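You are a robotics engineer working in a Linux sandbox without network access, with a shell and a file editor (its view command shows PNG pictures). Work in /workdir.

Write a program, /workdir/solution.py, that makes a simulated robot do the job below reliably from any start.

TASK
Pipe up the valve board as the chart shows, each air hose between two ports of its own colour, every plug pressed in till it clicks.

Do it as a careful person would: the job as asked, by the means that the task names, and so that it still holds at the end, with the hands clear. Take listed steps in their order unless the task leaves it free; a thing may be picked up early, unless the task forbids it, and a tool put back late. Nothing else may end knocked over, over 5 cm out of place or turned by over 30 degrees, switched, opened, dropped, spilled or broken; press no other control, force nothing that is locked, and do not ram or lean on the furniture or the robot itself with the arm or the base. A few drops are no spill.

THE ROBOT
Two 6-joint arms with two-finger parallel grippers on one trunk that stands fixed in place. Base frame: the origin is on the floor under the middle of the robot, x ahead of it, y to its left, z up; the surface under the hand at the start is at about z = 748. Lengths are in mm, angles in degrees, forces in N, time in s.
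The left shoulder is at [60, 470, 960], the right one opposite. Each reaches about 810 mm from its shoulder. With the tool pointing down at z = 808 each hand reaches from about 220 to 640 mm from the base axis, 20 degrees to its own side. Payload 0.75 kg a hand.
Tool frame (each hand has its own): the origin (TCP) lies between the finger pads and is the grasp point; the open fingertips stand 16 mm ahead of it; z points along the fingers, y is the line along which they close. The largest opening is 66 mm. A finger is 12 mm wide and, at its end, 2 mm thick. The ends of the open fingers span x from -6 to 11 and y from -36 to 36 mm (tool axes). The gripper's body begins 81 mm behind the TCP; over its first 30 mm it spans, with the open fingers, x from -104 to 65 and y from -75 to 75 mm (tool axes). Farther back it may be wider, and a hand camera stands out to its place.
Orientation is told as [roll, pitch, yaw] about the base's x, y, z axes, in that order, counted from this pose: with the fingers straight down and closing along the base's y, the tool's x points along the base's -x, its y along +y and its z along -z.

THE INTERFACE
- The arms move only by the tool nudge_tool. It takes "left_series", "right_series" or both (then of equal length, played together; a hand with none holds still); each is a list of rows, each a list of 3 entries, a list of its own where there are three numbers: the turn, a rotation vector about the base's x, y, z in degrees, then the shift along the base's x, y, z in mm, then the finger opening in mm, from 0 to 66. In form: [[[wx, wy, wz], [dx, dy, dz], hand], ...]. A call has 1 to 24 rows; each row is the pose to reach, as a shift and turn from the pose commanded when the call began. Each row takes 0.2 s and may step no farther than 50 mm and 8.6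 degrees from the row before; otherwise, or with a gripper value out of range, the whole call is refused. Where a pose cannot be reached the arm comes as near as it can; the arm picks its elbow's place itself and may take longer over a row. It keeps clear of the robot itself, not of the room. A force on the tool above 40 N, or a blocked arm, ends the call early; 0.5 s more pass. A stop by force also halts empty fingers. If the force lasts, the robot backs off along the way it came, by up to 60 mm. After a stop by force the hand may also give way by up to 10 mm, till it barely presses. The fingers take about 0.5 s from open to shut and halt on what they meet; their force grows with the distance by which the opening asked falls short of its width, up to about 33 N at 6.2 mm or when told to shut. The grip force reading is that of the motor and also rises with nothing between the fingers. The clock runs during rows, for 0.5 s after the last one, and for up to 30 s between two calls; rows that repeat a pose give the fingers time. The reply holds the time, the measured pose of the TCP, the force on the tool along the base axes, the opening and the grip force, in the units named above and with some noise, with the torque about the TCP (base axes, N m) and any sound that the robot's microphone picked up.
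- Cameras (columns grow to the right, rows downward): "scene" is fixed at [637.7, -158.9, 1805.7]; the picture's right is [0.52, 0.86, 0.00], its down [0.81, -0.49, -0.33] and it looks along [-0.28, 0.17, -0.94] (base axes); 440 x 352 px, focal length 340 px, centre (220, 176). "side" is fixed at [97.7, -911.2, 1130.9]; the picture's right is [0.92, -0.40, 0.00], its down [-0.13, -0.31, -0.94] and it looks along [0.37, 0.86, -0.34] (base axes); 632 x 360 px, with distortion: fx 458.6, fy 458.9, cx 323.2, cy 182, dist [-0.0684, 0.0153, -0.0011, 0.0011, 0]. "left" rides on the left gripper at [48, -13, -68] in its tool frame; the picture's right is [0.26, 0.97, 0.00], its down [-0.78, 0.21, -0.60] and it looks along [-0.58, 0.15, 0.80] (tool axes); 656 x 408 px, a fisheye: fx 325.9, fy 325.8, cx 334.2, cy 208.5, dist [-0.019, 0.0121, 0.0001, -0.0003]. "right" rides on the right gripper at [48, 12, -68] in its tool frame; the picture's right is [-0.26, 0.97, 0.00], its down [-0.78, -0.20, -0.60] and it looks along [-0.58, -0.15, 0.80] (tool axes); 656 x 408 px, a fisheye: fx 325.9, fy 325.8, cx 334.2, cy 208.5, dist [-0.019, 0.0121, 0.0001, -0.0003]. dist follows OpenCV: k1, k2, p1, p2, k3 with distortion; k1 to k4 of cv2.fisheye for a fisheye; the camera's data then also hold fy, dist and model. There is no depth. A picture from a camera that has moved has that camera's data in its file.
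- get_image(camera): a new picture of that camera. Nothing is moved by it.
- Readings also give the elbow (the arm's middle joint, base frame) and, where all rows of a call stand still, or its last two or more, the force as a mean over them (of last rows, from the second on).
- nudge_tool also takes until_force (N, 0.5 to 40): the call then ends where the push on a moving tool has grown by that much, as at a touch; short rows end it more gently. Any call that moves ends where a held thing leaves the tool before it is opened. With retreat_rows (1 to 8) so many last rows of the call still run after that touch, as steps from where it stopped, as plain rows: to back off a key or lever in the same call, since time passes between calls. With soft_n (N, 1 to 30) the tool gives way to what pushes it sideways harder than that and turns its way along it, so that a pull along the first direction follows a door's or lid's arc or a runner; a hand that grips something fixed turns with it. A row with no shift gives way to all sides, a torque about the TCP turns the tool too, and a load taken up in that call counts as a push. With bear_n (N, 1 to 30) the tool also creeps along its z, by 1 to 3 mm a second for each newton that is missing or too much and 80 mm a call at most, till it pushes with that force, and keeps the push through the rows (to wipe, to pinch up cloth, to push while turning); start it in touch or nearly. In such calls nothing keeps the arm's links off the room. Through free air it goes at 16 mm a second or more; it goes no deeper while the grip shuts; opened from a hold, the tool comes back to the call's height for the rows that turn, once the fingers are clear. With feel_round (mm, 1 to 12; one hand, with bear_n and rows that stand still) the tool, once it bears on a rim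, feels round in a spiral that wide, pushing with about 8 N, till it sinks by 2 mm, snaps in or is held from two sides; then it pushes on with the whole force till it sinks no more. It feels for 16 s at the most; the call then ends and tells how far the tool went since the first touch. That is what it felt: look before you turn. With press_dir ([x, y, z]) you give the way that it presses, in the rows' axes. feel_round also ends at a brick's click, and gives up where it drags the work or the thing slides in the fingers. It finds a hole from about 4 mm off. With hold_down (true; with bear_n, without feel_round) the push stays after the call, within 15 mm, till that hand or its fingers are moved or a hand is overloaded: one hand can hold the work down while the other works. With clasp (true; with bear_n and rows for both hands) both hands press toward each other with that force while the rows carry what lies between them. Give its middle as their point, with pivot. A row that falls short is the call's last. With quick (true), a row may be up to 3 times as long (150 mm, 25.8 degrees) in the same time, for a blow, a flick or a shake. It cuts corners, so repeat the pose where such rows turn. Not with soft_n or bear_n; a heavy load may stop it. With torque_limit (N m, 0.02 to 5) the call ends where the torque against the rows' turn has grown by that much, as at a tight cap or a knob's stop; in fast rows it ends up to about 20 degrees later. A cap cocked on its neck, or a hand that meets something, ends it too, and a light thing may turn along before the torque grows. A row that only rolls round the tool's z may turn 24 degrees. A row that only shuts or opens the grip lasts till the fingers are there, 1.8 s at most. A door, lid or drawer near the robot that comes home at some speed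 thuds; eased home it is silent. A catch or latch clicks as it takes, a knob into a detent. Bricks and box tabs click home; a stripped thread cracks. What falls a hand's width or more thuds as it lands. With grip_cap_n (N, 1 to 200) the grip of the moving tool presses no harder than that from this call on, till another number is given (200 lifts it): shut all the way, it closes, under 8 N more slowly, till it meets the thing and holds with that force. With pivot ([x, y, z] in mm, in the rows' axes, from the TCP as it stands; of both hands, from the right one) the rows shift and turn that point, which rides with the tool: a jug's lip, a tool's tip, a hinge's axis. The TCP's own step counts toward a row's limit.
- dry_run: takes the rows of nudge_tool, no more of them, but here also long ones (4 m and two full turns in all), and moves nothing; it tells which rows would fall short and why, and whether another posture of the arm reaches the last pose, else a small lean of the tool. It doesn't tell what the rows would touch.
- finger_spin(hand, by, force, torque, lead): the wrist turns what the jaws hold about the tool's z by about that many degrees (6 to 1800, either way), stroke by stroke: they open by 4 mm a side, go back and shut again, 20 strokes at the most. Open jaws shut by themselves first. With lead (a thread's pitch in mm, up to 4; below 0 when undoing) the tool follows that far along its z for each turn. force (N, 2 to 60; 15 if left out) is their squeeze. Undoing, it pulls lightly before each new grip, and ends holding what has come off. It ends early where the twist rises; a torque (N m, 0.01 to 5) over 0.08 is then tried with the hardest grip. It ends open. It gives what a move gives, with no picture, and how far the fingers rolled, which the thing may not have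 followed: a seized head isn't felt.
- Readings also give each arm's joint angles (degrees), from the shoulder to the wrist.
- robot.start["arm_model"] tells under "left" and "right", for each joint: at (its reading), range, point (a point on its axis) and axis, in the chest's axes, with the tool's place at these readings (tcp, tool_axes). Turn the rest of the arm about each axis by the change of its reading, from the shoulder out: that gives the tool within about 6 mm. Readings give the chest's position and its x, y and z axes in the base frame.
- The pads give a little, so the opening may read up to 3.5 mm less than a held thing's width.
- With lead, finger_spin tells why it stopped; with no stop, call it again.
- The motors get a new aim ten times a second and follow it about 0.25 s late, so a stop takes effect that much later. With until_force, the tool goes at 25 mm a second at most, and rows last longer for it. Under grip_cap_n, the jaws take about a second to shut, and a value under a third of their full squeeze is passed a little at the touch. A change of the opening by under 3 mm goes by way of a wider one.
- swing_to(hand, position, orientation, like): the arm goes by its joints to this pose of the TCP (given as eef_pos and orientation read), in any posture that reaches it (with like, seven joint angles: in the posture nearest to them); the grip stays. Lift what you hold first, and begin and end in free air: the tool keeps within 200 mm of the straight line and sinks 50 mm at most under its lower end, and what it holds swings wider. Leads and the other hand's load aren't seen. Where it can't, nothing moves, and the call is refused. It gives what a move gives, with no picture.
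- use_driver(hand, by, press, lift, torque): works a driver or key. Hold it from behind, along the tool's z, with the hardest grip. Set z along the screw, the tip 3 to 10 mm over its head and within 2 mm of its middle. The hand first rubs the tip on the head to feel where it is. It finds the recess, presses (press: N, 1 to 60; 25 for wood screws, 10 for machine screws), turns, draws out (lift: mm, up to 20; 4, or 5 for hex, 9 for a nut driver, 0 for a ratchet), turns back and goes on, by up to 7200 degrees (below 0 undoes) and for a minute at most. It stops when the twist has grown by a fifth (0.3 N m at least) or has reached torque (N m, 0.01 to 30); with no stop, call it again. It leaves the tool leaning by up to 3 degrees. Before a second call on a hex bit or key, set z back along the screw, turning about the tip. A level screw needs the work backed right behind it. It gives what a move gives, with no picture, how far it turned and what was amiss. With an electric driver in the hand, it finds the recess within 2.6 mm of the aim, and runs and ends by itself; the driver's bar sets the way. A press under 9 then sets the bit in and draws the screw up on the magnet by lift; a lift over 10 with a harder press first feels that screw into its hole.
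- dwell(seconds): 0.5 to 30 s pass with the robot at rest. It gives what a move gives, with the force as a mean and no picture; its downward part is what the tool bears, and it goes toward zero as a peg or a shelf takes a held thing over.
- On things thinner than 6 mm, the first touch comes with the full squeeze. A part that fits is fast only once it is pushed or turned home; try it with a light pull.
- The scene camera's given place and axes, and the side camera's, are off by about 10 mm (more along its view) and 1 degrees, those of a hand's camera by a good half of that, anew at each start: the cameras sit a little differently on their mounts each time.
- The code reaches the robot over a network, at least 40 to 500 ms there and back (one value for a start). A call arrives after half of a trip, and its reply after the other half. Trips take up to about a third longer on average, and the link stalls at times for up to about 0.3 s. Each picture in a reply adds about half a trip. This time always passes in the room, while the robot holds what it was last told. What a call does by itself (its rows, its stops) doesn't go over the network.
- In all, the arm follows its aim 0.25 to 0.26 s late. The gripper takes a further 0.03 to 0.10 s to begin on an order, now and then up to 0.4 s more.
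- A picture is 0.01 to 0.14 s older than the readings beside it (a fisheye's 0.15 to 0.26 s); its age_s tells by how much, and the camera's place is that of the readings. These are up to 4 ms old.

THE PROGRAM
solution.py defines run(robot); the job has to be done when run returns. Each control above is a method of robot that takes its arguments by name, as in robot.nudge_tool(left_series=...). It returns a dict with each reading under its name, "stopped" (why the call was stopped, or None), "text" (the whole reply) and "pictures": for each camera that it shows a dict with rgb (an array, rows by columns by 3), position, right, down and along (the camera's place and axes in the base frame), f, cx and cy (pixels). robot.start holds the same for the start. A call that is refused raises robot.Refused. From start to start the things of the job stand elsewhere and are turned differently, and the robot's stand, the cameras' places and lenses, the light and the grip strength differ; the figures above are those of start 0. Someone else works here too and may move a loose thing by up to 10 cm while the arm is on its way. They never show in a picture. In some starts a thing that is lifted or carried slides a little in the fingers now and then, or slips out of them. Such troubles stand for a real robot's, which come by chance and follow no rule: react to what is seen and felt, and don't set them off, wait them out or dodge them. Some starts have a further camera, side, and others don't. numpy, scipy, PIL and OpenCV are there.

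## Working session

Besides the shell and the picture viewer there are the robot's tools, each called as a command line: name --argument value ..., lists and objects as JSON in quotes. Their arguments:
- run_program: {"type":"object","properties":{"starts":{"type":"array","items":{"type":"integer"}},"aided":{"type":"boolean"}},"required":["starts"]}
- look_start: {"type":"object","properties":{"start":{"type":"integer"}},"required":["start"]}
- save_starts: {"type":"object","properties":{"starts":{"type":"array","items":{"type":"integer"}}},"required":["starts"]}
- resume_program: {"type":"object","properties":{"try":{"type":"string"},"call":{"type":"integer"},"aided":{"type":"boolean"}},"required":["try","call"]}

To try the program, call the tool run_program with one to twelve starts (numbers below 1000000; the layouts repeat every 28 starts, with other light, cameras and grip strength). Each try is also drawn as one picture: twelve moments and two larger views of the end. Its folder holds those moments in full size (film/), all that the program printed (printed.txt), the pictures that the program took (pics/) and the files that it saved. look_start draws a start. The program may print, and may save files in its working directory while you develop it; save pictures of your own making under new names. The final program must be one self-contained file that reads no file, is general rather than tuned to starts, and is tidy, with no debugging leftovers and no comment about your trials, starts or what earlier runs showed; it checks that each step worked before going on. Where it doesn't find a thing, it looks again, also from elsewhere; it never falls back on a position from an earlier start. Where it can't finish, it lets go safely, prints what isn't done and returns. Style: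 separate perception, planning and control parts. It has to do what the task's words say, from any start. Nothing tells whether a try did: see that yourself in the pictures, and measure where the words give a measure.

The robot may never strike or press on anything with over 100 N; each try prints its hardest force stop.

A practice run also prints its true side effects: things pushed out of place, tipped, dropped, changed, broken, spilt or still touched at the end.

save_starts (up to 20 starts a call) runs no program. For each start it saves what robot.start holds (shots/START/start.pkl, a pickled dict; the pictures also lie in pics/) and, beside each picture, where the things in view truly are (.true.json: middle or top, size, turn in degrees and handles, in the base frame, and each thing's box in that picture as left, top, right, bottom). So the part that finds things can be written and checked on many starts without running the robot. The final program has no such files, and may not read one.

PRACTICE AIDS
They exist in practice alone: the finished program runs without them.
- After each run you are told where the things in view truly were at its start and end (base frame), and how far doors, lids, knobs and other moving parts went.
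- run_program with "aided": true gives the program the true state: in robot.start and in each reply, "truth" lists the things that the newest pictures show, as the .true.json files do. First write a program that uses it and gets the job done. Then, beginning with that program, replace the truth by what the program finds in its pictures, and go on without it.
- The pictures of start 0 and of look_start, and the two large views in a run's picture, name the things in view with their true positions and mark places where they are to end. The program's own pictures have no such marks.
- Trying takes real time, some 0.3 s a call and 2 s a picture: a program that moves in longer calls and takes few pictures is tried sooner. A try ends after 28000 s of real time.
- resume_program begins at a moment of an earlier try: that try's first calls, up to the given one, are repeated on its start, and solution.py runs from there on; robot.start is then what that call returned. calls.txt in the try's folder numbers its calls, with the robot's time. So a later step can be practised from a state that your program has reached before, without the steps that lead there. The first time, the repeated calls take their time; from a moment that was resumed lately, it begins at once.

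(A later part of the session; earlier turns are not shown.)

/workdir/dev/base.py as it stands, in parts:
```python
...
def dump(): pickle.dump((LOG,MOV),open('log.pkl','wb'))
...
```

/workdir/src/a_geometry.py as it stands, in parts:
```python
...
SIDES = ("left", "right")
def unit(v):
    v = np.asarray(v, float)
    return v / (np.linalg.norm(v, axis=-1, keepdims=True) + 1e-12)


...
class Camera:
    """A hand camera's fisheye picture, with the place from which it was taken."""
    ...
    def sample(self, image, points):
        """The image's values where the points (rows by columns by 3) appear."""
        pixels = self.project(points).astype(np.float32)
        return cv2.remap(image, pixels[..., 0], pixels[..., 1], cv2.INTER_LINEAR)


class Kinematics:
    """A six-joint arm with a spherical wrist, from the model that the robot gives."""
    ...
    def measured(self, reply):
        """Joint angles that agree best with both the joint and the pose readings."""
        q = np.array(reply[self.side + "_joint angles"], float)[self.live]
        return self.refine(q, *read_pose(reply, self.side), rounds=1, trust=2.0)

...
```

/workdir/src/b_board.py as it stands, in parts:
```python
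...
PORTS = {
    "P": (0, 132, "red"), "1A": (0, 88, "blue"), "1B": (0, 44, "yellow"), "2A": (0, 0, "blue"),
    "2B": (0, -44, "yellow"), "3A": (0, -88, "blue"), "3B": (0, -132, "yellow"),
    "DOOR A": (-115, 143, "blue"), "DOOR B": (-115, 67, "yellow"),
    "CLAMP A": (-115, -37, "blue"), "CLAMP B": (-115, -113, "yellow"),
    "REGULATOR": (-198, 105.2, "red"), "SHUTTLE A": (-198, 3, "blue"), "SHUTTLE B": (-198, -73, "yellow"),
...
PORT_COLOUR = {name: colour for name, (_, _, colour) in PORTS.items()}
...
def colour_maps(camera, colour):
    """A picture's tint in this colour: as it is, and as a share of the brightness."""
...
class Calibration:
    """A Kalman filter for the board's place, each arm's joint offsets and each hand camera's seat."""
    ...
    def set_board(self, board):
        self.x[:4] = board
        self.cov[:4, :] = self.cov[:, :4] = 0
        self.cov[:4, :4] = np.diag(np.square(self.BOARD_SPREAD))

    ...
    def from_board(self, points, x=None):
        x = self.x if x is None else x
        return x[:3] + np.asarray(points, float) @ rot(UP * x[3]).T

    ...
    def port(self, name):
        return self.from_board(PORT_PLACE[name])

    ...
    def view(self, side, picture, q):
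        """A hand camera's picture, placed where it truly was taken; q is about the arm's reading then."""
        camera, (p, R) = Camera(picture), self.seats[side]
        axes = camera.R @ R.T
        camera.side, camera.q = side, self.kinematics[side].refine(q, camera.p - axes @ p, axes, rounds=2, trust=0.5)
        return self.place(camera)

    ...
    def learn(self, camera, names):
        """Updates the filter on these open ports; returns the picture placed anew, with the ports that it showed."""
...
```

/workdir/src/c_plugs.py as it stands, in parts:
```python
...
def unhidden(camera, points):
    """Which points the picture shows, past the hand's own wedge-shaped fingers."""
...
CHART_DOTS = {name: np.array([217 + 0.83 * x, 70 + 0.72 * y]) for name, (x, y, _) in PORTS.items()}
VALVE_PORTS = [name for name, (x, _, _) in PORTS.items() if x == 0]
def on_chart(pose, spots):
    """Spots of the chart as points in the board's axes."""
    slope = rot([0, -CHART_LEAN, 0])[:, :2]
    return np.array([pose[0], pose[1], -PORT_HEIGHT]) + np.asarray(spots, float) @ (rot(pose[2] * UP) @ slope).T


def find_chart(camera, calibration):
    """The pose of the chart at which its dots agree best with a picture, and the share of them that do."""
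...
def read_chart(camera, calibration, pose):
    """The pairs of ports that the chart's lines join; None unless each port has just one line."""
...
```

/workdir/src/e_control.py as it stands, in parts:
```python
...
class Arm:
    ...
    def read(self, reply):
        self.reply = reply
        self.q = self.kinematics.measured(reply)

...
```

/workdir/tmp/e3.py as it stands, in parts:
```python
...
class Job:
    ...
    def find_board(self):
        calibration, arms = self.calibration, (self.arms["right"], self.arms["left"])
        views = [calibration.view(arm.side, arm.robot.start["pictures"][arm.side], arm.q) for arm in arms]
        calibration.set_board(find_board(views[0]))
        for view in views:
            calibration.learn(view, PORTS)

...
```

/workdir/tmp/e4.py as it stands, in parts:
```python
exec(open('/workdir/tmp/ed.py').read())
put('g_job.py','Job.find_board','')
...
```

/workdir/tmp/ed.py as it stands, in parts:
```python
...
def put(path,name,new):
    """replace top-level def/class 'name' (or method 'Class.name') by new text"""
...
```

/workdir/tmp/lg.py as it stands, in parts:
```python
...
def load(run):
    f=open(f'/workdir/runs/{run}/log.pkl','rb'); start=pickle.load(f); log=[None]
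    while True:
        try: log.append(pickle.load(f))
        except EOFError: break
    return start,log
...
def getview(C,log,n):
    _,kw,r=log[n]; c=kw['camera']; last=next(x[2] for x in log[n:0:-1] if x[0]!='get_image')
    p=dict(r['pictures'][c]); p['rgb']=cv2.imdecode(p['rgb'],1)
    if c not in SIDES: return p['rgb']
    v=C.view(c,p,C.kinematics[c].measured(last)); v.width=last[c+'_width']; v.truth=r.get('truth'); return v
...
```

```bash
cd /workdir; cat src/g_job.py src/e_control.py src/x_dev.py
```

```text
# ======================================================================================
# The job
# ======================================================================================

class Job:
    """Does step by step what the hands' holds and the seated plugs call for next."""

    PATIENCE = 32  # steps without a further plug seated

    def __init__(self, robot):
        self.calibration = Calibration(robot.start, {side: Kinematics(robot.start, side) for side in SIDES})
        self.room = Room(self.calibration)
        self.arms = {side: Arm(robot, side, self.room) for side in SIDES}
        self.links, self.schedule = [], None
        self.link, self.hands = None, None  # the link in work, and the side of the hand for each of its ports
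        self.lying = {}  # for each side the plugs that are known to lie there
        self.thorough = False  # whether a hose may lie just anywhere
        self.spare = []  # the plugs that lay about when the hose in work was fetched
        self.tried = []  # places from which plugs have been fetched, or not
        self.failures = 0  # since the last step that worked
        self.pops = 0  # how many of the plugs that were heard to come out have been dealt with
        self.unseen = None  # the ports whose plugs the last check didn't see; None till there is one

    @property
    def done(self):
        return frozenset(link for link in self.links if self.room.seated.issuperset(link))

    @property
    def holders(self):
        return [arm for arm in self.arms.values() if arm.held is not None]

    @property
    def popped(self):
        return self.room.sounds.count("pop") > self.pops

    def prepare(self):
        """Finds the board, calibrates both arms on it and reads the chart."""
        left, right = self.arms.values()
        first = [self.calibration.view(arm.side, arm.robot.start["pictures"][arm.side], arm.q) for arm in (right, left)]
        for arm in (left, right):
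            arm.wake()
        locate_board(right, first)
        rest(left)
        for arm in (right, left):
            calibrate(arm)
            self.links = self.links or consult_chart(arm) or []
            rest(arm)
        say('calibrated', self.calibration.x[:4])  #DEV
        if not self.links:
            raise Trouble("the chart can't be read")
        self.schedule = Schedule(self.room, self.links)

    def look_about(self):
        """Each plug that lies about, with the side of the hand that saw it."""
        for side, arm in self.arms.items():
            if side not in self.lying:
                self.lying[side] = survey(arm, self.thorough)
                rest(arm)
        return [(side, plug) for side, plugs in self.lying.items() for plug in plugs]

    def picking_cost(self, side, plug, by_hose=False):
        grasps = lying_grasps(self.room, side, plug, by_hose)
        tries = sum(np.linalg.norm(plug.centre - place) < 20 for place in self.tried)
        return (grasps[0][0] / 2 if grasps else np.inf) - 3 * plug.score + 1.5 * max(0, 8 - plug.room) + 8 * tries

    def choices(self, plugs):
        """Each way to begin a link with one of these plugs: cost, link, side and plug."""
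        done = self.done
        costs = {link: self.schedule.cost(link, done) for link in self.links if link not in done}
        for side, plug in plugs:
            cost = self.picking_cost(side, plug) + 10 * (not plug.uncovered)
            cost -= 15 * (abs(self.calibration.to_board(plug.centre)[1]) < 185)
            for link in costs:
                delay = costs[link] - min(costs.values())
                if PORT_COLOUR[link[0]] == plug.colour and cost < np.inf and (delay < 10 or self.thorough):
                    yield cost + 2 * delay + 3 * (OUTWARD[side] * PORT_PLACE[link[1]][1] < 0), link, side, plug

    def fetch(self):
        """Chooses the next link and a hose for it, and lifts that by one plug."""
        plugs = self.look_about()
        choices = sorted(self.choices(plugs), key=lambda choice: choice[0])
        for c in choices[:3]: say('  choice %.1f' % c[0], c[1], c[2], c[3].centre)  #DEV
        if not choices:
            self.thorough = True
            raise Trouble("no hose is to be had")
        _, self.link, side, plug = choices[0]
        self.hands = self.schedule.hands(self.link, self.done)[1]
        say('LINK', self.link, self.hands, side, plug.centre)  #DEV
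        self.spare = [other for _, other in plugs if other is not plug]
        self.tried.append(plug.centre)
        if self.thorough:
            self.lying.clear()
        self.lying.pop(side, None)
        pick(self.arms[side], plug)
        self.thorough, self.failures = False, 0
        lift(self.arms[side])
        dangle(self.arms[side])

    def retrieve(self):
        """Picks up the loose end of a half-seated hose."""
        self.thorough = True
        self.lying.clear()
        anchor, port = self.calibration.port(self.link[0]), self.link[1]
        seating = {side: self.schedule.port_cost(port, side, self.done) for side in SIDES}
        options = []
        for (_, plug), side, by_hose in itertools.product(self.look_about(), SIDES, (False, True)):
            if plug.colour == PORT_COLOUR[port] and np.linalg.norm(plug.centre - anchor) < HOSE_LENGTH + 30:
                cost = self.picking_cost(side, plug, by_hose) + seating[self.arms[side].other.side if by_hose else side] / 2
                cost += 15 * by_hose + 100 * any(np.linalg.norm(plug.centre - other.centre) < 25 for other in self.spare)
                options.append((cost, side, plug, by_hose))
        self.lying.clear()
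        for c in sorted(options, key=lambda c: c[0])[:3]: say('  loose %.1f' % c[0], c[1], c[2].centre, c[2].axis, c[3], truth_near(c[2]))  #DEV
        cost, side, plug, by_hose = min(options, key=lambda option: option[0], default=(np.inf, None, None, None))
        if cost > 90:
            raise Trouble(f"the loose end of the hose in {self.link[0]} is not to be had")
        self.tried.append(plug.centre)
        pick(self.arms[side], plug, by_hose)
        self.thorough, self.failures = False, 0
        lift_end(self.arms[side])

    def plug_in(self, arm, port):
        """Takes a held plug to a port and seats it; the other hand follows if it holds the hose's other end."""
        azimuths = plan_insertions(self.room, arm.side, port, facing(self.calibration, arm.side, self.link, port), arm.held)
        if not azimuths:
            raise Trouble(f"the {arm.side} hand can't reach {port}")
        azimuth = azimuths[self.failures % len(azimuths)]
        say('SEAT', arm.side, port, azimuths[:4])  #DEV
        R = upright(arm.held, azimuth)
        goals = {arm: arm.posture(self.calibration.port(port) + 55 * UP - R @ arm.held.tip, R)}
        if arm.other.held is not None:
            goals[arm.other] = waiting_posture(self.room, arm.other.side, port, azimuth, goals[arm])
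        for a, q in goals.items(): say('  goal', a.side, q is not None and where(a, q))  #DEV
        travel(goals, speed=0.6)
        seat(arm, port, azimuth)
        self.failures, self.unseen = 0, None
        rest(arm)
        if not self.holders: snap(arm.robot)  #DEV

    def first_end(self):
        """Gets the hose into both hands, each with the hold that it needs, and seats its first plug."""
        holders = self.holders
        unfit = [arm for arm in holders if arm.by_hose != (arm.side not in self.hands) or not (arm.by_hose or well_held(arm.held))]
        if len(holders) == 1 and self.failures > 3:
            self.lying.pop(holders[0].side, None)
            lay_down(holders[0])
            rest(*self.arms.values())
        elif len(holders) == 1:
            if self.failures % 2:
                unloop(holders[0])
            hand_over(holders[0], by_hose=holders[0].other.side not in self.hands)
            self.failures = 0
            spread(self.arms.values())
        elif (unfit and self.failures % 2 == 0) or self.failures % 3 == 2:
            let_hang(unfit[0] if unfit else self.arms[self.hands[0]])
            self.failures = 0
        else:
            self.plug_in(self.arms[self.hands[0]], self.link[0])

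    def second_end(self):
        """Gets the free plug of a half-seated hose into a hand that can seat it, and seats it."""
        arm = self.holders[0]
        if arm.by_hose or self.failures % 3 == 2 or (not well_held(arm.held, 1.5) and self.failures < 2):
            pass_on(arm, self.link[0])
            self.failures = 0
            rest(arm)
        else:
            self.plug_in(arm, self.link[1])

    def check(self):
        """Looks whether the plugs stand in their ports; one that doesn't, and was heard to come out, is to be done again."""
        unseen = set(self.room.seated)
        for arm in self.arms.values():
            unseen -= inspect(arm, sorted(unseen))
            rest(arm)
        say('CHECK unseen', unseen)  #DEV
        if self.popped:
            self.room.seated -= unseen
        self.unseen, self.pops = unseen, self.room.sounds.count("pop")

    def step(self):
        room, holders = self.room, self.holders
        if holders and self.popped and room.anchor:
            room.seated.discard(room.anchor)
            self.pops += 1
        halves = [(a, b) for link in self.links for a, b in (link, link[::-1]) if a in room.seated and b not in room.seated]
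        if not holders:
            self.link = halves[0] if halves else None
        room.anchor = self.link[0] if self.link in halves else None
        room.arches = {link: arch(link) for link in self.done}
        state(self)  #DEV
        if holders:
            self.second_end() if room.anchor else self.first_end()
        elif self.popped or len(self.done) == len(self.links):
            self.check()
        else:
            self.retrieve() if room.anchor else self.fetch()

    def recover(self, trouble):
        """Takes empty hands out of the way after a step has gone wrong."""
        print(f"Trying again: {trouble}.")
        say('TROUBLE', trouble)  #DEV
        snap(self.arms["left"].robot)  #DEV
        self.failures += 1
        if not self.holders:
            self.lying.clear()
            self.thorough |= isinstance(trouble, Slipped) or self.failures > 2
        for arm in self.arms.values():
            if arm.held is None:
                with contextlib.suppress(Trouble):
                    retire(arm)

    def work(self):
        most, idle = 0, 0
        while idle < self.PATIENCE and (len(self.done) < len(self.links) or self.unseen is None):
            try:
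                self.step()
            except Trouble as trouble:
                self.recover(trouble)
            most, idle = (len(self.room.seated), 0) if len(self.room.seated) > most else (most, idle + 1)

    def leave(self):
        """Puts down whatever the hands hold, and takes them clear."""
        with contextlib.suppress(Trouble):
            if len(self.holders) == 2:
                let_hang(self.holders[0])
                rest(self.holders[0].other)
            if self.holders and not self.room.anchor:
                lay_down(self.holders[0])
        for arm in self.arms.values():
            with contextlib.suppress(Trouble):
                if arm.held is not None:
                    withdraw(arm, -arm.pose[1][:, 2])
                retire(arm)

    def report(self):
        for a, b in self.links:
            if (a, b) not in self.done:
                print(f"Not done: the {PORT_COLOUR[a]} hose from {a} to {b}.")
        if self.unseen:
            print(f"Clicked in, but not seen afterwards: the plugs in {', '.join(sorted(self.unseen))}.")
        if self.links and len(self.done) == len(self.links):
            print(f"All {len(self.links)} hoses are plugged in as the chart shows.")


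def run(robot):
    job = Job(robot)
    try:
        job.prepare()
        job.work()
    except Trouble as trouble:
        print(f"No hose is plugged in: {trouble}.")
    job.leave()
    job.report()


# ======================================================================================
# Control: the arms
# ======================================================================================

class Trouble(Exception):
    """A step didn't work."""


class Unreachable(Trouble):
    """A move couldn't be planned; nothing has moved."""


class Slipped(Trouble):
    """A hand has lost what it held."""


class Arm:
    """Moves one arm to true poses, making up for its calibration and for its joints' friction and sag."""

    COMPLIANCE = np.array([0.5, 0.23, 0.25, 0.8, 0.42, 0.8])  # degrees for each N m

    def __init__(self, robot, side, room):
        self.robot, self.side, self.room, self.calibration = robot, side, room, room.calibration
        self.kinematics = self.calibration.kinematics[side]
        self.width = 66.0
        self.held = None  # the plug that it holds or that hangs just below its fingers, in the tool's frame
        self.by_hose = False
        self.read(robot.start)
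        self.command = self.q.copy()
        room.arms[side] = self

    def read(self, reply):
        self.reply = reply
        self.q = self.kinematics.measured(reply)

    def call(self, name, **arguments):
        """Calls the robot, and notes both arms' readings and what was heard."""
        try:
            reply = getattr(self.robot, name)(**arguments)
        except self.robot.Refused as refusal:
            raise Unreachable(str(refusal)) from refusal
        heard = " ".join(line for line in reply["text"].splitlines() if line.startswith("heard"))
        self.room.sounds += re.findall("snap|pop", heard)
        if name != "get_image":
            for arm in self.room.arms.values():
                arm.read(reply)
        return reply

    @property
    def pose(self):
        return self.calibration.tool(self.side, self.q)

    @property
    def opening(self):
        return self.reply[self.side + "_width"]

    @property
    def force(self):
        return np.array(self.reply[self.side + "_contact_force"])

    @property
    def other(self):
        return next(arm for arm in self.room.arms.values() if arm is not self)

    def posture(self, p, R):
        return posture(self.calibration, self.side, p, R)

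    def wake(self):
        """Makes the commanded pose a known one: about the one that holds the tool where it is."""
        self.command = self.q + np.mean(self._lag_band(self.q), axis=0)
        p, R = self.kinematics.pose(self.command)
        orientation = Rotation.from_matrix(R @ np.diag([-1.0, 1.0, -1.0])).as_euler("xyz", degrees=True)
        self.call("swing_to", hand=self.side, position=p.tolist(), orientation=orientation.tolist(),
                  like=list(self.reply[self.side + "_joint angles"]))

    def _lag_band(self, q):
        """By how much each joint's command leads its reading when it turns backward, and when forward."""
        p, R, pivots, hinges = self.kinematics.chain(q)
        loads = ((1, (pivots[1] + pivots[2]) / 2, 9.8), (2, (pivots[2] + pivots[4]) / 2, 7.8), (5, p - 110 * R[:, 2], 8.8))
        torque = np.zeros(6)
        for last, centre, weight in loads:
            torque[:last + 1] += np.sum(hinges * np.cross(centre - pivots, -UP * weight), axis=1)[:last + 1] / 1000
        low = np.array([0, -0.32, -0.2, -0.8, -0.4, 0]) * torque - [0.12, 0, 0.02, 0.2, 0.22, 0.2]
        high = np.array([0, -0.033, -0.08, -0.8, -0.4, 0]) * torque + [0.12, 0, 0.37, 0.2, 0.16, 0.2]
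        return np.minimum(low, high), np.maximum(low, high)

    def commands(self, path):
        """The commands that make the joints follow this path."""
        q, lag, commands = self.q, self.command - self.q, []
        for goal in path:
            low, high = self._lag_band(goal)
            share, lag = np.clip((goal - q) / 0.12, -1, 1), np.clip(lag, low, high)
            lag = lag + np.abs(share) * (np.where(share > 0, high, low) - lag)
            q = goal
            commands.append(q + lag)
        return commands

    def pushing(self, p, R, force, point):
        """The command under which the tool, held at a pose, pushes with this force at a point of its frame."""
        q = self.calibration.readings_for(self.side, p, R, self.q)
        jacobian, (low, high) = self.kinematics.jacobian(q), self._lag_band(q)
        torque = (np.degrees(jacobian[:3]).T @ force + jacobian[3:].T @ np.cross(R @ point, force)) / 1000
        return q + (low + high) / 2 + (high - low) / 2 * np.clip(torque / 0.3, -1, 1) + self.COMPLIANCE * torque

    def straight(self, p, R=None, step=12.0):
        """The joint path that takes the tool straight to a true pose, so many mm to the row."""
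        p0, R0 = self.pose
        turn = np.zeros(3) if R is None else rotvec(R @ R0.T)
        count = int(max(np.linalg.norm(p - p0) / step, np.linalg.norm(turn) / 5)) + 1
        path = [self.q]
        for share in np.arange(1, count + 1) / count:
            path.append(self.calibration.readings_for(self.side, p0 + share * (p - p0), rot(share * turn) @ R0, path[-1]))
            if not self.kinematics.allows(path[-1], 1) or np.abs(path[-1] - path[-2]).max() > 25:
                raise Unreachable(f"the {self.side} arm can't go straight there")
        return path[1:]

    def send(self, commands, width=None, hold=0):
        self.width = self.width if width is None else float(width)
        play({self: commands}, hold)

    def line(self, p, R=None, width=None, step=12.0, hold=0):
        self.send(self.commands(self.straight(p, R, step)), width, hold)

    def travel(self, q, width=None, **options):
        self.width = self.width if width is None else float(width)
        travel({self: q}, **options)

    def grip(self, width, rows=3):
        self.send([self.command] * rows, width)

    def look(self):
        """A picture from this hand's camera, at rest."""
        camera = self.calibration.view(self.side, self.call("get_image", camera=self.side)["pictures"][self.side], self.q)
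        camera.width = self.opening
        return camera


def row_count(arms, q0, q1):
    """How many rows of full length it takes the arms from one set of joint angles to the next."""
    counts = [np.abs(q1 - q0).max() / 12]
    for arm, a, b in zip(arms, q0, q1):
        (p0, R0), (p1, R1) = arm.kinematics.pose(a), arm.kinematics.pose(b)
        counts += [np.linalg.norm(p1 - p0) / 44, np.linalg.norm(rotvec(R1 @ R0.T)) / 7.8]
    return max(counts)


def play(commands, hold=0):
    """Plays the arms' joint commands as rows; raises Trouble if the robot stops or a hand loses its hold."""
    arms = list(commands)
    rows = [np.array([arm.command for arm in arms])]
    for row in np.stack(list(commands.values()), axis=1):
        rows += list(np.linspace(rows[-1], row, int(row_count(arms, rows[-1], row)) + 2)[1:])
    rows = np.array(rows[1:] + rows[-1:] * hold)
    everyone = (arms[0], arms[0].other)
    for chunk in np.array_split(rows, -(-len(rows) // 24)):
        series = {}
        for arm, path in zip(arms, np.swapaxes(chunk, 0, 1)):
            p0, R0 = arm.kinematics.pose(arm.command)
            series[arm.side + "_series"] = [[rotvec(R @ R0.T).tolist(), (p - p0).tolist(), arm.width]
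                                            for p, R in map(arm.kinematics.pose, path)]
        reply = arms[0].call("nudge_tool", **series)
        for arm, command in zip(arms, chunk[-1]):
            arm.command = command
        halted = reply["stopped"] or "commanded pose is now" in reply["text"]
        for arm in everyone if halted else ():
            arm.wake()
        lost = [arm for arm in everyone if arm.held is not None and arm.opening < (2 if arm.by_hose else 8)]
        for arm in lost:
            arm.held = None
        if lost:
            raise Slipped(f"the {lost[0].side} hand lost its hold")
        if halted:
            raise Trouble(reply["stopped"] or "a move fell short")


def travel(goals, speed=0.85, hold=0):
    """Takes arms to postures together, by a planned route and gently at both ends."""
    arms = list(goals)
    if any(q is None for q in goals.values()):
        raise Unreachable("a pose is out of reach")
    route = plan_route(arms[0].room, {arm.side: q for arm, q in goals.items()})
    if route is None:
        raise Unreachable("there is no clear way")
    corners = [np.array([arm.q for arm in arms])] + route
    fine = np.array(corners[:1] + [q for a, b in zip(corners, corners[1:]) for q in joint_line(a, b, 4.0)])
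    along = np.r_[0, np.cumsum([row_count(arms, a, b) + 1e-6 for a, b in zip(fine, fine[1:])])]
    pace = np.ones(int(along[-1] / speed + 1.3) + (along[-1] > 1.5 * speed))
    pace[[0, -1]] = 0.4
    path = interp1d(along / along[-1], fine, axis=0)(np.minimum(np.cumsum(pace) / pace.sum(), 1))
    play({arm: arm.commands(path[:, k]) for k, arm in enumerate(arms)}, hold)
    for arm, q in goals.items():
        if np.linalg.norm(arm.kinematics.pose(q)[0] - arm.kinematics.pose(arm.q)[0]) > 15:
            arm.wake()
            raise Trouble(f"something holds the {arm.side} arm back")


# ---- development only ----
import pickle, time, traceback, os
np.set_printoptions(precision=2,suppress=True,linewidth=220)
SPY=None
def say(*a):
    if SPY: print('[%d %.0fs]'%(SPY.n,SPY.t),*a,file=SPY.f,flush=True)
def snap(robot):
    robot.get_image(camera='scene')
    if 'side' in robot.start['pictures']: robot.get_image(camera='side')
def where(arm,q):
    p,R=arm.calibration.tool(arm.side,q); return '%s az %.0f el %.0f q %s'%(arm.calibration.to_board(p).round(),azimuth_of(R[:,2]),-np.degrees(np.arcsin(R[2,2])),q.round())
def truth_near(p):
    if not SPY or not SPY.truth: return None
    t=SPY.truth; t=t['things'] if isinstance(t,dict) else t
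    t=[x for x in t if x['name']==p.colour+' hose plug']
    if not t: return None
    x=min(t,key=lambda x:np.linalg.norm(x['centre']-p.centre)); return (x['centre']-p.centre-9*p.axis).round(1).tolist(),x.get('tilt')
class Spy:
    def __init__(s,robot,replay=None):
        s.r=robot; s.start=robot.start; s.Refused=robot.Refused; s.n=0; s.f=open('log.txt','w'); s.truth=robot.start.get('truth'); s.t=0; s.out=open('log.pkl','wb'); s.old=[]
        if replay:
            f=open(f'/workdir/runs/{replay[0]}/log.pkl','rb'); s.start=pickle.load(f); s.old=[pickle.load(f) for _ in range(replay[1])]
        pickle.dump(s.start,s.out)
    def __getattr__(s,name):
        def call(**kw):
            if s.n<len(s.old):
                n0,kw0,r=s.old[s.n]; assert n0==name,(s.n,n0,name); pickle.dump((name,kw0,r),s.out)
                r=dict(r,pictures={k:dict(p,rgb=cv2.imdecode(p['rgb'],1)) for k,p in r.get('pictures',{}).items()})
            else:
                r=getattr(s.r,name)(**kw)
                pickle.dump((name,kw,dict(r,pictures={k:dict(p,rgb=cv2.imencode('.png',p['rgb'])[1]) for k,p in r.get('pictures',{}).items()})),s.out)
            s.out.flush(); s.n+=1; s.t=r.get('time_s',s.t)
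            if r.get('truth'): s.truth=r['truth']
            if 'text' in r and name!='get_image':
                extra=[l for l in r['text'].split('\n') if l and not l.startswith(('left','right','chest','time_s','stops so far'))]
                if extra: say('   TEXT',extra)
            return r
        return call
def state(job):
    os.makedirs('state',exist_ok=True)
    pickle.dump(dict(x=job.calibration.x,cov=job.calibration.cov,seated=job.room.seated,link=job.link,hands=job.hands,arches=job.room.arches,chart=job.room.chart,links=job.links,arms={k:{n:(v.__dict__ if isinstance(v,Plug) else v) for n,v in a.__dict__.items() if n in('command','width','held','by_hose')} for k,a in job.arms.items()}),open('state/%d.pkl'%SPY.n,'wb'))
main=run
def run(robot):
    global SPY
    SPY=robot=Spy(robot,globals().get('REPLAY'))
    try: main(robot)
    except Exception: say(traceback.format_exc())
    say('END cpu %.0f'%time.process_time())
```

```bash
cd /workdir; grep -h "chart" runs/012_start*/log.txt | cut -c1-260; grep -n "def on_chart" -A 200 src/c_plugs.py; cat tmp/lg.py
```

```text
[20 42s] chart [128.  41.   5.] 0.7778539 None
[22 44s] chart [128.   42.    4.5] 0.9177831 None
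[39 83s] chart [127.  42.   4.] 0.9555152 [('P', 'REGULATOR'), ('1A', 'SHUTTLE A'), ('1B', 'SHUTTLE B'), ('2A', 'DOOR A'), ('2B', 'DOOR B'), ('3A', 'CLAMP A'), ('3B', 'CLAMP B')]
[20 46s] chart [117. -50.   6.] 0.9389562 [('P', 'REGULATOR'), ('1A', 'SHUTTLE A'), ('1B', 'SHUTTLE B'), ('2A', 'DOOR A'), ('2B', 'DOOR B'), ('3A', 'CLAMP A'), ('3B', 'CLAMP B')]
[20 44s] chart [127.  -93.   -0.5] 0.91574097 None
[22 48s] chart [129.  -94.    0.5] 0.90795845 None
[39 85s] chart [126.  -92.   -0.5] 0.93675715 None
[41 87s] chart [127.  -93.   -0.5] 0.9219929 None
[20 44s] chart [  98. -119.    2.] 0.9562168 [('P', 'REGULATOR'), ('1A', 'SHUTTLE A'), ('1B', 'SHUTTLE B'), ('2A', 'DOOR A'), ('2B', 'DOOR B'), ('3A', 'CLAMP A'), ('3B', 'CLAMP B')]
[20 45s] chart [116.  -18.    3.5] 0.9340101 [('P', 'REGULATOR'), ('1A', 'SHUTTLE A'), ('1B', 'SHUTTLE B'), ('2A', 'DOOR A'), ('2B', 'DOOR B'), ('3A', 'CLAMP A'), ('3B', 'CLAMP B')]
[20 44s] chart [136.  90.   6.] 0.52457106 None
[22 47s] chart [136.   91.    5.5] 0.8222528 None
[39 86s] chart [135.  91.   6.] 0.9520549 [('P', 'REGULATOR'), ('1A', 'SHUTTLE A'), ('1B', 'SHUTTLE B'), ('2A', 'DOOR A'), ('2B', 'DOOR B'), ('3A', 'CLAMP A'), ('3B', 'CLAMP B')]
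[20 42s] chart [ 107.  -125.     1.5] 0.9146052 None
[22 46s] chart [ 110.  -126.     2.5] 0.9158909 None
[39 81s] chart [ 107. -126.    2.] 0.93040854 None
[41 84s] chart [ 108. -126.    2.] 0.9282463 None
[20 48s] chart [104.  -95.    6.5] 0.95185244 [('P', 'REGULATOR'), ('1A', 'SHUTTLE A'), ('1B', 'SHUTTLE B'), ('2A', 'DOOR A'), ('2B', 'DOOR B'), ('3A', 'CLAMP A'), ('3B', 'CLAMP B')]
[20 39s] chart [ 91.  103.   -0.5] 0.53963596 None
[22 42s] chart [ 91.  103.   -0.5] 0.90931684 [('P', 'REGULATOR'), ('1A', 'SHUTTLE A'), ('1B', 'SHUTTLE B'), ('2A', 'DOOR A'), ('2B', 'DOOR B'), ('3A', 'CLAMP A'), ('3B', 'CLAMP B')]
[20 41s] chart [  82.  -112.    -4.5] 0.9004571 None
[22 44s] chart [  82.  -114.    -4.5] 0.90138185 None
[40 83s] chart [  82. -112.   -5.] 0.94936275 [('P', 'REGULATOR'), ('1A', 'SHUTTLE A'), ('1B', 'SHUTTLE B'), ('2A', 'DOOR A'), ('2B', 'DOOR B'), ('3A', 'CLAMP A'), ('3B', 'CLAMP B')]
312:def on_chart(pose, spots):
313-    """Spots of the chart as points in the board's axes."""
314-    slope = rot([0, -CHART_LEAN, 0])[:, :2]
315-    return np.array([pose[0], pose[1], -PORT_HEIGHT]) + np.asarray(spots, float) @ (rot(pose[2] * UP) @ slope).T
316-
317-
318-def find_chart(camera, calibration):
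319-    """The pose of the chart at which its dots agree best with a picture, and the share of them that do."""
320-    maps = {colour: cv2.GaussianBlur(colourness(camera, colour), (0, 0), 2.0) for colour in COLOURS}
321-    best = (0.0, np.array([150.0, 0, 0]))
322-    for reach, step in (((110, 220, 30), (5, 5, 3)), ((8, 8, 4), (1, 1, 0.5))):
323-        xs, ys, turns = (np.arange(-r, r + 0.1, s) + middle for r, s, middle in zip(reach, step, best[1]))
324-        shifts = np.stack(np.meshgrid(xs, ys, [0.0], indexing="ij"), axis=-1)[:, :, 0]
325-        for turn in turns:
326-            dots = on_chart((0, 0, turn), list(CHART_DOTS.values()))
327-            scores = np.mean([camera.sample(maps[PORT_COLOUR[name]], calibration.from_board(shifts + dot))
328-                              for name, dot in zip(CHART_DOTS, dots)], axis=0)
329-            cell = np.unravel_index(np.argmax(scores), scores.shape)
330-            if scores[cell] > best[0]:
331-                best = scores[cell], np.r_[shifts[cell][:2], turn]
332-    return best[1], best[0]
333-
334-
335-def read_chart(camera, calibration, pose):
336-    """The pairs of ports that the chart's lines join; None unless each port has just one line."""
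337-    def drawn(a, b):
338-        way = CHART_DOTS[b] - CHART_DOTS[a]
339-        spots = (CHART_DOTS[a] + np.linspace(0.1, 0.9, 40)[:, None, None] * way
340-                 + np.arange(-2, 2.1)[:, None] * unit([-way[1], way[0]]))
341-        values = camera.sample(colourness(camera, PORT_COLOUR[a]), calibration.from_board(on_chart(pose, spots)))
342-        return np.mean(values.max(axis=1) > 0.3) > 0.7
343-
344-    links = [(a, b) for a in VALVE_PORTS for b in PORTS
345-             if b not in VALVE_PORTS and PORT_COLOUR[a] == PORT_COLOUR[b] and drawn(a, b)]
346-    return links if sorted(port for link in links for port in link) == sorted(PORTS) else None
exec(open('/workdir/tmp/dv.py').read())
def load(run):
    f=open(f'/workdir/runs/{run}/log.pkl','rb'); start=pickle.load(f); log=[None]
    while True:
        try: log.append(pickle.load(f))
        except EOFError: break
    return start,log
def cal(run,start,n=10**6):
    ns=sorted(int(os.path.basename(f)[:-4]) for f in glob.glob(f'/workdir/runs/{run}/state/*.pkl')); k=max([m for m in ns if m<=n] or ns[:1])
    st=pickle.load(open(f'/workdir/runs/{run}/state/{k}.pkl','rb'))
    C=Calibration(start,{k:Kinematics(start,k) for k in SIDES}); C.x=st['x']; C.cov=st['cov']; return C
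def getview(C,log,n):
    _,kw,r=log[n]; c=kw['camera']; last=next(x[2] for x in log[n:0:-1] if x[0]!='get_image')
    p=dict(r['pictures'][c]); p['rgb']=cv2.imdecode(p['rgb'],1)
    if c not in SIDES: return p['rgb']
    v=C.view(c,p,C.kinematics[c].measured(last)); v.width=last[c+'_width']; v.truth=r.get('truth'); return v
def poses(run,a,b,side):
    start,log=load(run); C=cal(run,start,a)
    for n in range(a,b+1):
        name,kw,r=log[n]
        if name=='get_image': continue
        q=C.kinematics[side].measured(r); p,R=C.tool(side,q)
        print(n,name,[(k[0],len(v)) for k,v in kw.items() if 'series' in k],p,'az %.0f el %.0f'%(azimuth_of(R[:,2]),-np.degrees(np.arcsin(R[2,2]))),q.round(1),r[side+'_contact_force'],r[side+'_width'])
```

```bash
cd /workdir; cat tmp/dv.py; sed -n 296,311p src/c_plugs.py; grep -n "def colourness" -A 22 src/*.py | cut -d- -f3- | head -40
cat > tmp/c1.py <<'E'
exec(open('/workdir/tmp/lg.py').read())
import sys
ims=[]
for run,n in (('012_start11',39),('012_start25',39),('012_start0',22),('012_start1',20)):
    start,log=load(run)
    C=Calibration(start,{k:Kinematics(start,k) for k in SIDES})
    r=log[n][2]; p=list(r['pictures'].values())[0]; ims.append(cv2.imdecode(p['rgb'],1))
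cv2.imwrite('tmp/o.png',np.vstack([np.hstack(ims[:2]),np.hstack(ims[2:])])[...,::-1])
E
python3 tmp/c1.py
```

```text
# dev helpers
import pickle,numpy as np,cv2,sys,glob,json,os
sys.path.insert(0,'/workdir/tmp'); from mont import mont
np.set_printoptions(precision=2,suppress=True,linewidth=200)
for f in('a_geometry.py','b_board.py','c_plugs.py','d_plan.py'):
    if os.path.exists('/workdir/src/'+f): exec(compile(open('/workdir/src/'+f).read(),f,'exec'))
def load7(s):
    start,log,marks=pickle.load(open(f'/workdir/runs/007_start{s}/log.pkl','rb'))
    K={k:Kinematics(start,k) for k in SIDES}; C=Calibration(start,K); M={t:d for k,t,d in marks}; C.x=M['cal']['x']; C.cov=M['cal']['cov']
    V={}; last=start
    for i,(n,kw,r) in enumerate(log):
        if n!='get_image': last=r
        elif kw['camera'] in SIDES:
            c=kw['camera']; v=C.view(c,r['pictures'][c],K[c].measured(last)); v.width=last[c+'_width']; v.truth=r['truth']; V[i+1]=v
    return C,V,M,{t:k for k,t,d in marks}
def rectify(v,c,a,s=(-25,30),t=12,k=12):
    n=unit(np.cross(a,c-v.p)); S,T=np.meshgrid(np.arange(s[1],s[0],-1/k),np.arange(-t,t,1/k),indexing='ij')
    px=v.project(c+S[...,None]*a+T[...,None]*n).astype(np.float32)
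    return cv2.remap(v.rgb,px[...,0],px[...,1],cv2.INTER_CUBIC)[...,::-1].copy()
def draw(v,plugs,mask=True):
    im=v.rgb[...,::-1].copy()
    if mask:
        m=unhidden(v,v.p+400*v.ray(np.stack(np.meshgrid(np.arange(656),np.arange(408)),-1))); e=cv2.Canny((m*255).astype(np.uint8),50,100)>0; im[e]=(255,0,255)
    for p in plugs:
        pts,_,col=plug_edges(v,p.centre,p.axis)
        for x,k in zip(v.project(pts),col): cv2.circle(im,tuple(np.round(x*8).astype(int)),6,(255,255,255) if k else (0,0,0),-1,cv2.LINE_AA,3)
        x=v.project(p.tip+5*p.axis); cv2.putText(im,'%.2f'%p.score,(int(x[0]),int(x[1])),0,0.4,(0,255,255),1)
    return im
def unpack(d):
    v=Camera.__new__(Camera); v.__dict__.update(d['d']); v.rgb=cv2.imdecode(d['png'],1); v.cache={}; return v
        blocked = sum(at(taken, plug, np.arange(-12, 11), sign * offsets).sum(axis=0) > 2 for sign in (1, -1))
        plug.room = offsets[np.argmax(blocked > 0)] - BARREL_RADIUS if blocked.any() else 17.0
        plug.uncovered = pieces.count(piece) > 1


# ======================================================================================
# Perception: the chart
# ======================================================================================

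# The chart leans back.  Its pose is the middle of its foot and its turn, in the board's axes.
CHART_LEAN, CHART_WIDTH, CHART_HEIGHT = 60.0, 424.0, 262.0
# It shows each port as a dot: how far up its slope, and how far to the left.
CHART_DOTS = {name: np.array([217 + 0.83 * x, 70 + 0.72 * y]) for name, (x, y, _) in PORTS.items()}
VALVE_PORTS = [name for name, (x, _, _) in PORTS.items() if x == 0]


src/c_plugs.py:64:def colourness(camera, colour):
    """1 where a pixel clearly has the hose's colour, 0 where it clearly hasn't."""
    if (colour, "sure") not in camera.cache:
        camera.cache[colour, "sure"] = np.clip((colour_maps(camera, colour)[1] - 0.13) / 0.22, 0, 1)
    return camera.cache[colour, "sure"]


def view_frame(camera, centre, axis):
    """The directions square to a plug's axis that lie across the view, and toward the camera."""
    across = unit(np.cross(axis, centre - camera.p))
    return across, np.cross(axis, across)


def plug_scores(camera, colour, centres, axes, shaded=False):
    """How well the picture's colours agree with plugs in these poses, at most 1; a shaded barrel may look black."""
    group, s, t, radius = PLUG_SPOTS.T
    across, toward = view_frame(camera, centres, axes)
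    local = np.array([s, t, np.sqrt(np.maximum(radius ** 2 - t ** 2, 0))]).T
    points = centres[:, None] + local @ np.stack([axes, across, toward], axis=1)
    values, seen = camera.sample(colourness(camera, colour), points), unhidden(camera, points)
    if shaded:
        black = np.clip((45.0 - camera.sample(camera.rgb, points).max(axis=-1)) / 15, 0, 1)
        values = np.maximum(values, black * (group == 0) * (np.abs(t) < 3))
```

View /workdir/tmp/o.png

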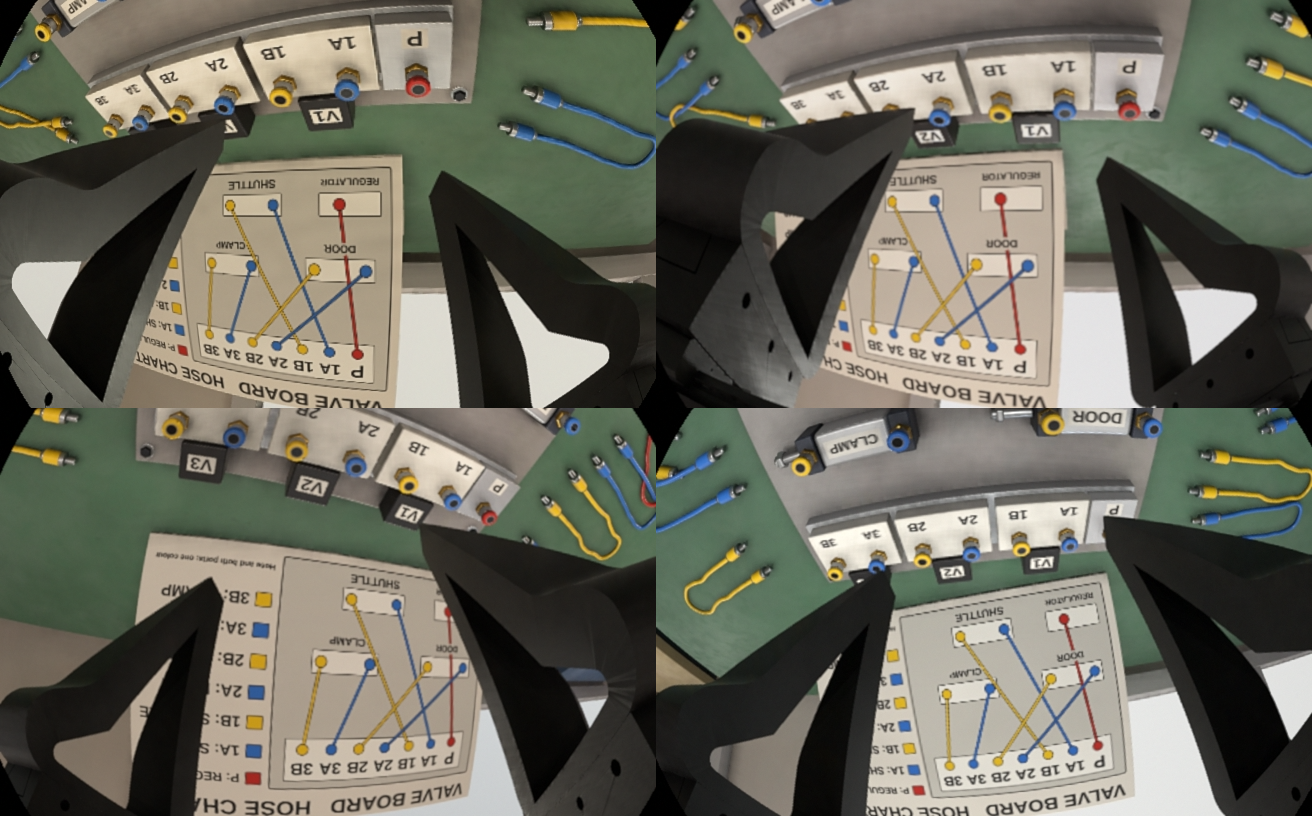

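```bash
cd /workdir; grep -n "def colour_maps" -A 22 src/*.py | cut -d- -f3- ; grep -n "def unhidden" -A 14 src/*.py | cut -d- -f3-
cat > tmp/c2.py <<'E'
exec(open('/workdir/tmp/lg.py').read())
import re
# collect chart views with a calibration rebuilt from the log
out=[]
for run in sorted(glob.glob('runs/012_start*')):
    run=os.path.basename(run); start,log=load(run)
    C=Calibration(start,{k:Kinematics(start,k) for k in SIDES})
    ns=[int(m) for m in re.findall(r'\[(\d+) \d+s\] chart',open(f'runs/{run}/log.txt').read())]
    ports=[int(m) for m in re.findall(r'\[(\d+) \d+s\] \w+ ports',open(f'runs/{run}/log.txt').read())]
    first=[C.view(s,start['pictures'][s],C.kinematics[s].measured(start)) for s in ('right','left')]
    C.set_board(find_board(first[0]) if find_board(first[0]) is not None else find_board(first[1]))
    for v in first: C.learn(v,PORTS)
    import copy
    for n in sorted(ns+ports):
        v=getview(C,log,n)
        if n in ports: C.learn(v,PORTS)
        else:
            pose,share=find_chart(v,C); v.cache={}
            out.append((run,n,v.__dict__.copy(),C.x.copy(),pose,start))
            print(run,n,pose,share,flush=True)
pickle.dump([(r,n,d,x,pose,{k:v for k,v in s.items() if k!='pictures'}|{'pictures':s['pictures']}) for r,n,d,x,pose,s in out],open('tmp/charts.pkl','wb'))
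E
time OMP_NUM_THREADS=1 python3 tmp/c2.py 2>&1 | tail -30
```

```text
src/b_board.py:32:def colour_maps(camera, colour):
    """A picture's tint in this colour: as it is, and as a share of the brightness."""
    if colour not in camera.cache:
        smooth = cv2.GaussianBlur(camera.rgb.astype(np.float32), (0, 0), 0.6)
        for name, tint in tints(smooth).items():
            camera.cache[name] = tint, np.clip(tint / (smooth.max(axis=2) + 20), 0, 0.45)
    return camera.cache[colour]


def ground_grid(low, high, z, scale):
    """Points of a level plane, so many to the mm; rows run along x and columns along y."""
    x, y = np.meshgrid(np.arange(low[0], high[0], 1 / scale), np.arange(low[1], high[1], 1 / scale), indexing="ij")
    return np.stack([x, y, np.full_like(x, z)], axis=-1)


def circle(centre, axis, radius, count=32):
    u = unit(np.cross(axis, [0.6, 0.8, 0] if abs(axis[2]) > 0.7 else UP))
    angles = np.arange(count) * 2 * np.pi / count
    return centre + radius * (np.outer(np.cos(angles), u) + np.outer(np.sin(angles), np.cross(axis, u)))


def cap_points(port):
    return np.vstack([circle(port + height * UP, UP, radius) for height, radius in CAP_PROFILE])
src/c_plugs.py:50:def unhidden(camera, points):
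    """Which points the picture shows, past the hand's own wedge-shaped fingers."""
    p, R = camera.tool
    eye, rays = (camera.p - p) @ R, (points - camera.p) @ R
    shown = camera.shows(camera.project(points), 2)
    for sign in (1, -1):
        faces = np.array([(0, 0, 1), (0, 0, -1), (-1, 0, 0.1), (1, 0, 0.235), (0, -sign, 0), (0, sign, 0.33)])
        limits = np.array([16, 60, 3.6, 11.8, -camera.width / 2 - 1, camera.width / 2 + 8.3])
        slopes = rays @ faces.T + 1e-9
        crossings = (limits - faces @ eye) / slopes
        shown &= np.where(slopes < 0, crossings, 0).max(axis=-1) > np.where(slopes > 0, crossings, 1).min(axis=-1)
    return shown


def colourness(camera, colour):
012_start0 20 [128.  41.   5.] 0.7778539
012_start0 22 [128.   42.    4.5] 0.9177831
012_start0 39 [127.  42.   4.] 0.9555152
012_start1 20 [117. -50.   6.] 0.9389562
012_start11 20 [127.  -93.   -0.5] 0.91574097
012_start11 22 [129.  -94.    0.5] 0.90795845
012_start11 39 [126.  -92.   -0.5] 0.93675715
012_start11 41 [127.  -93.   -0.5] 0.9219929
012_start13 20 [  98. -119.    2.] 0.9562168
012_start14 20 [116.  -18.    3.5] 0.9340101
012_start19 20 [136.  90.   6.] 0.52457106
012_start19 22 [136.   91.    5.5] 0.8222528
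012_start19 39 [135.  91.   6.] 0.9520549
012_start25 20 [ 107.  -125.     1.5] 0.9146052
012_start25 22 [ 110.  -126.     2.5] 0.9158909
012_start25 39 [ 107. -126.    2.] 0.93040854
012_start25 41 [ 108. -126.    2.] 0.9282463
012_start3 20 [104.  -95.    6.5] 0.95185244
012_start5 20 [ 91.  103.   -0.5] 0.53963596
012_start5 22 [ 91.  103.   -0.5] 0.90931684
012_start8 20 [  82.  -112.    -4.5] 0.9004571
012_start8 22 [  82.  -114.    -4.5] 0.90138185
012_start8 40 [  82. -112.   -5.] 0.94936275
real	1m35.872s
user	1m29.411s
sys	0m1.739s
```

```bash
cd /workdir; cat > tmp/c3.py <<'E'
exec(open('/workdir/tmp/lg.py').read())
from scipy.optimize import linear_sum_assignment
TRUE={('P', 'REGULATOR'), ('1A', 'SHUTTLE A'), ('1B', 'SHUTTLE B'), ('2A', 'DOOR A'), ('2B', 'DOOR B'), ('3A', 'CLAMP A'), ('3B', 'CLAMP B')}
for run,n,d,x,pose,start in pickle.load(open('tmp/charts.pkl','rb')):
    v=Camera.__new__(Camera); v.__dict__.update(d)
    C=Calibration(start,{k:Kinematics(start,k) for k in SIDES}); C.x=x
    def drawn(a,b):
        way = CHART_DOTS[b] - CHART_DOTS[a]
        spots = (CHART_DOTS[a] + np.linspace(0.1, 0.9, 40)[:, None, None] * way + np.arange(-6, 6.1)[:, None] * unit([-way[1], way[0]]))
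        pts=C.from_board(on_chart(pose, spots))
        values = v.sample(colour_maps(v, PORT_COLOUR[a])[1], pts)
        ridge=values[:,4:9].max(1)-np.maximum(values[:,:2].min(1),values[:,-2:].min(1))
        return np.mean(ridge>0.04), np.percentile(ridge,35), unhidden(v,pts[:,6]).mean()
    R={(a,b):drawn(a,b) for a in VALVE_PORTS for b in PORTS if b not in VALVE_PORTS and PORT_COLOUR[a]==PORT_COLOUR[b]}
    t=np.array([R[k] for k in R if k in TRUE]); f=np.array([R[k] for k in R if k not in TRUE])
    print(run,n,'true',t[:,0],t[:,1].min().round(2),'vis',t[:,2].min().round(2),'false',f[:,0].max().round(2),f[:,1].max().round(2))
E
OMP_NUM_THREADS=1 python3 tmp/c3.py
```

```text
012_start0 20 true [0.15 0.95 0.97 0.8  0.95 1.   1.  ] -0.0 vis 0.08 false 0.65 0.09
012_start0 22 true [0.93 0.95 0.95 1.   0.95 1.   1.  ] 0.15 vis 1.0 false 0.65 0.08
012_start0 39 true [0.9  0.95 0.95 1.   0.95 1.   1.  ] 0.26 vis 1.0 false 0.65 0.06
012_start1 20 true [0.93 0.95 0.97 1.   0.95 1.   1.  ] 0.26 vis 1.0 false 0.65 0.03
012_start11 20 true [0.9  0.95 0.93 1.   0.95 1.   1.  ] 0.18 vis 1.0 false 0.65 0.04
012_start11 22 true [0.88 0.95 0.95 1.   0.95 1.   1.  ] 0.14 vis 1.0 false 0.65 0.09
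012_start11 39 true [0.9  0.95 0.93 1.   0.95 1.   1.  ] 0.18 vis 1.0 false 0.65 0.04
012_start11 41 true [0.93 0.95 0.93 1.   0.95 1.   1.  ] 0.15 vis 1.0 false 0.65 0.06
012_start13 20 true [0.93 0.95 0.93 1.   0.95 1.   1.  ] 0.3 vis 1.0 false 0.65 0.04
012_start14 20 true [0.88 0.95 0.97 1.   0.95 1.   1.  ] 0.25 vis 1.0 false 0.65 0.04
012_start19 20 true [0.   0.   0.97 0.23 0.65 1.   1.  ] 0.0 vis 0.0 false 0.65 0.06
012_start19 22 true [0.75 0.95 0.97 1.   0.95 1.   1.  ] 0.26 vis 0.8 false 0.6 0.02
012_start19 39 true [0.88 0.95 0.97 1.   1.   1.   1.  ] 0.3 vis 1.0 false 0.65 0.03
012_start25 20 true [0.9  0.95 0.93 1.   0.95 1.   1.  ] 0.15 vis 1.0 false 0.65 0.04
012_start25 22 true [0.88 0.95 0.97 1.   0.95 1.   1.  ] 0.13 vis 1.0 false 0.65 0.09
012_start25 39 true [0.88 0.95 0.95 1.   0.95 1.   1.  ] 0.18 vis 1.0 false 0.65 0.06
012_start25 41 true [0.88 0.95 0.97 1.   0.95 1.   1.  ] 0.15 vis 1.0 false 0.65 0.04
012_start3 20 true [0.88 0.95 0.97 1.   0.95 1.   1.  ] 0.3 vis 1.0 false 0.65 0.04
012_start5 20 true [0.   0.   0.95 0.28 0.68 1.   1.  ] -0.0 vis 0.0 false 0.65 0.07
012_start5 22 true [0.88 0.95 0.97 1.   0.95 1.   1.  ] 0.19 vis 1.0 false 0.65 0.06
012_start8 20 true [0.88 0.95 0.97 1.   1.   1.   0.75] 0.14 vis 1.0 false 0.62 0.03
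012_start8 22 true [0.88 0.95 0.97 1.   1.   1.   1.  ] 0.16 vis 1.0 false 0.65 0.11
012_start8 40 true [0.88 0.95 0.97 1.   1.   1.   1.  ] 0.24 vis 1.0 false 0.65 0.05
```

```bash
cd /workdir; head -30 src/a_geometry.py; cat tmp/ed.py; cat > tmp/e1.py <<'E'
exec(open('/workdir/tmp/ed.py').read())
put('c_plugs.py','read_chart','''def read_chart(camera, calibration, pose):
    """The pairs of ports that the chart's lines join; None unless a line is seen from every port."""
    def drawn(a, b):
        way = CHART_DOTS[b] - CHART_DOTS[a]
        spots = (CHART_DOTS[a] + np.linspace(0.1, 0.9, 40)[:, None, None] * way
                 + np.arange(-6, 6.1)[:, None] * unit([-way[1], way[0]]))
        tint = camera.sample(colour_maps(camera, PORT_COLOUR[a])[1], calibration.from_board(on_chart(pose, spots)))
        beside = np.maximum(tint[:, :2].min(axis=1), tint[:, -2:].min(axis=1))
        return np.mean(tint[:, 4:9].max(axis=1) > beside + 0.04)

    others = [name for name in PORTS if name not in VALVE_PORTS]
    shares = np.array([[drawn(a, b) if PORT_COLOUR[a] == PORT_COLOUR[b] else -1 for b in others] for a in VALVE_PORTS])
    rows, columns = linear_sum_assignment(shares, maximize=True)
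    return [(VALVE_PORTS[a], others[b]) for a, b in zip(rows, columns)] if shares[rows, columns].min() > 0.72 else None
''')
E
python3 tmp/e1.py; grep -n "scipy" src/a_geometry.py
```

```text
"""Pipe up the valve board: plug each air hose into the two ports that the chart gives for it.

Lengths are in mm, angles in degrees, forces in N.  The parts of this file:
  geometry    rotations, the cameras, the arms' kinematics
  perception  the board and the self-calibration on it, the chart, hoses and plugs
  planning    grasps, insertion poses and paths that keep clear of the room
  control     moving an arm, and the skills built on that
  the job     which hose goes where, and in which order
"""
import contextlib
import functools
import itertools
import re

import cv2
import numpy as np
from scipy.interpolate import interp1d
from scipy.spatial.transform import Rotation

# ======================================================================================
# Geometry
# ======================================================================================

UP = np.array([0.0, 0.0, 1.0])
SIDES = ("left", "right")


def unit(v):
    v = np.asarray(v, float)
    return v / (np.linalg.norm(v, axis=-1, keepdims=True) + 1e-12)
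def sub(path,*pairs):
    s=open('/workdir/src/'+path).read()
    for a,b in zip(pairs[::2],pairs[1::2]):
        assert s.count(a)==1,(path,s.count(a),a[:60]); s=s.replace(a,b)
    open('/workdir/src/'+path,'w').write(s)
def put(path,name,new):
    """replace top-level def/class 'name' (or method 'Class.name') by new text"""
    import re
    s=open('/workdir/src/'+path).read()
    if '.' in name:
        c,m=name.split('.'); i0=s.index('class '+c); r=re.compile(r'^    def '+m+r'\(.*?(?=^    def |^    @|^\n\n\S|\Z)',re.S|re.M).search(s,i0)
        tail='\n' if s[r.end():].startswith('    ') else ''
        s=s[:r.start()]+new.strip('\n')+'\n'+tail+s[r.end():] if new else s[:r.start()]+s[r.end():]
    else:
        r=re.compile(r'^(def|class) '+name+r'\b.*?(?=^\n\n\S|\Z)',re.S|re.M).search(s)
        s=s[:r.start()]+new.strip('\n')+'\n'+s[r.end():] if new else s[:r.start()]+s[r.end()+2:]
    open('/workdir/src/'+path,'w').write(s)
17:from scipy.interpolate import interp1d
18:from scipy.spatial.transform import Rotation
```

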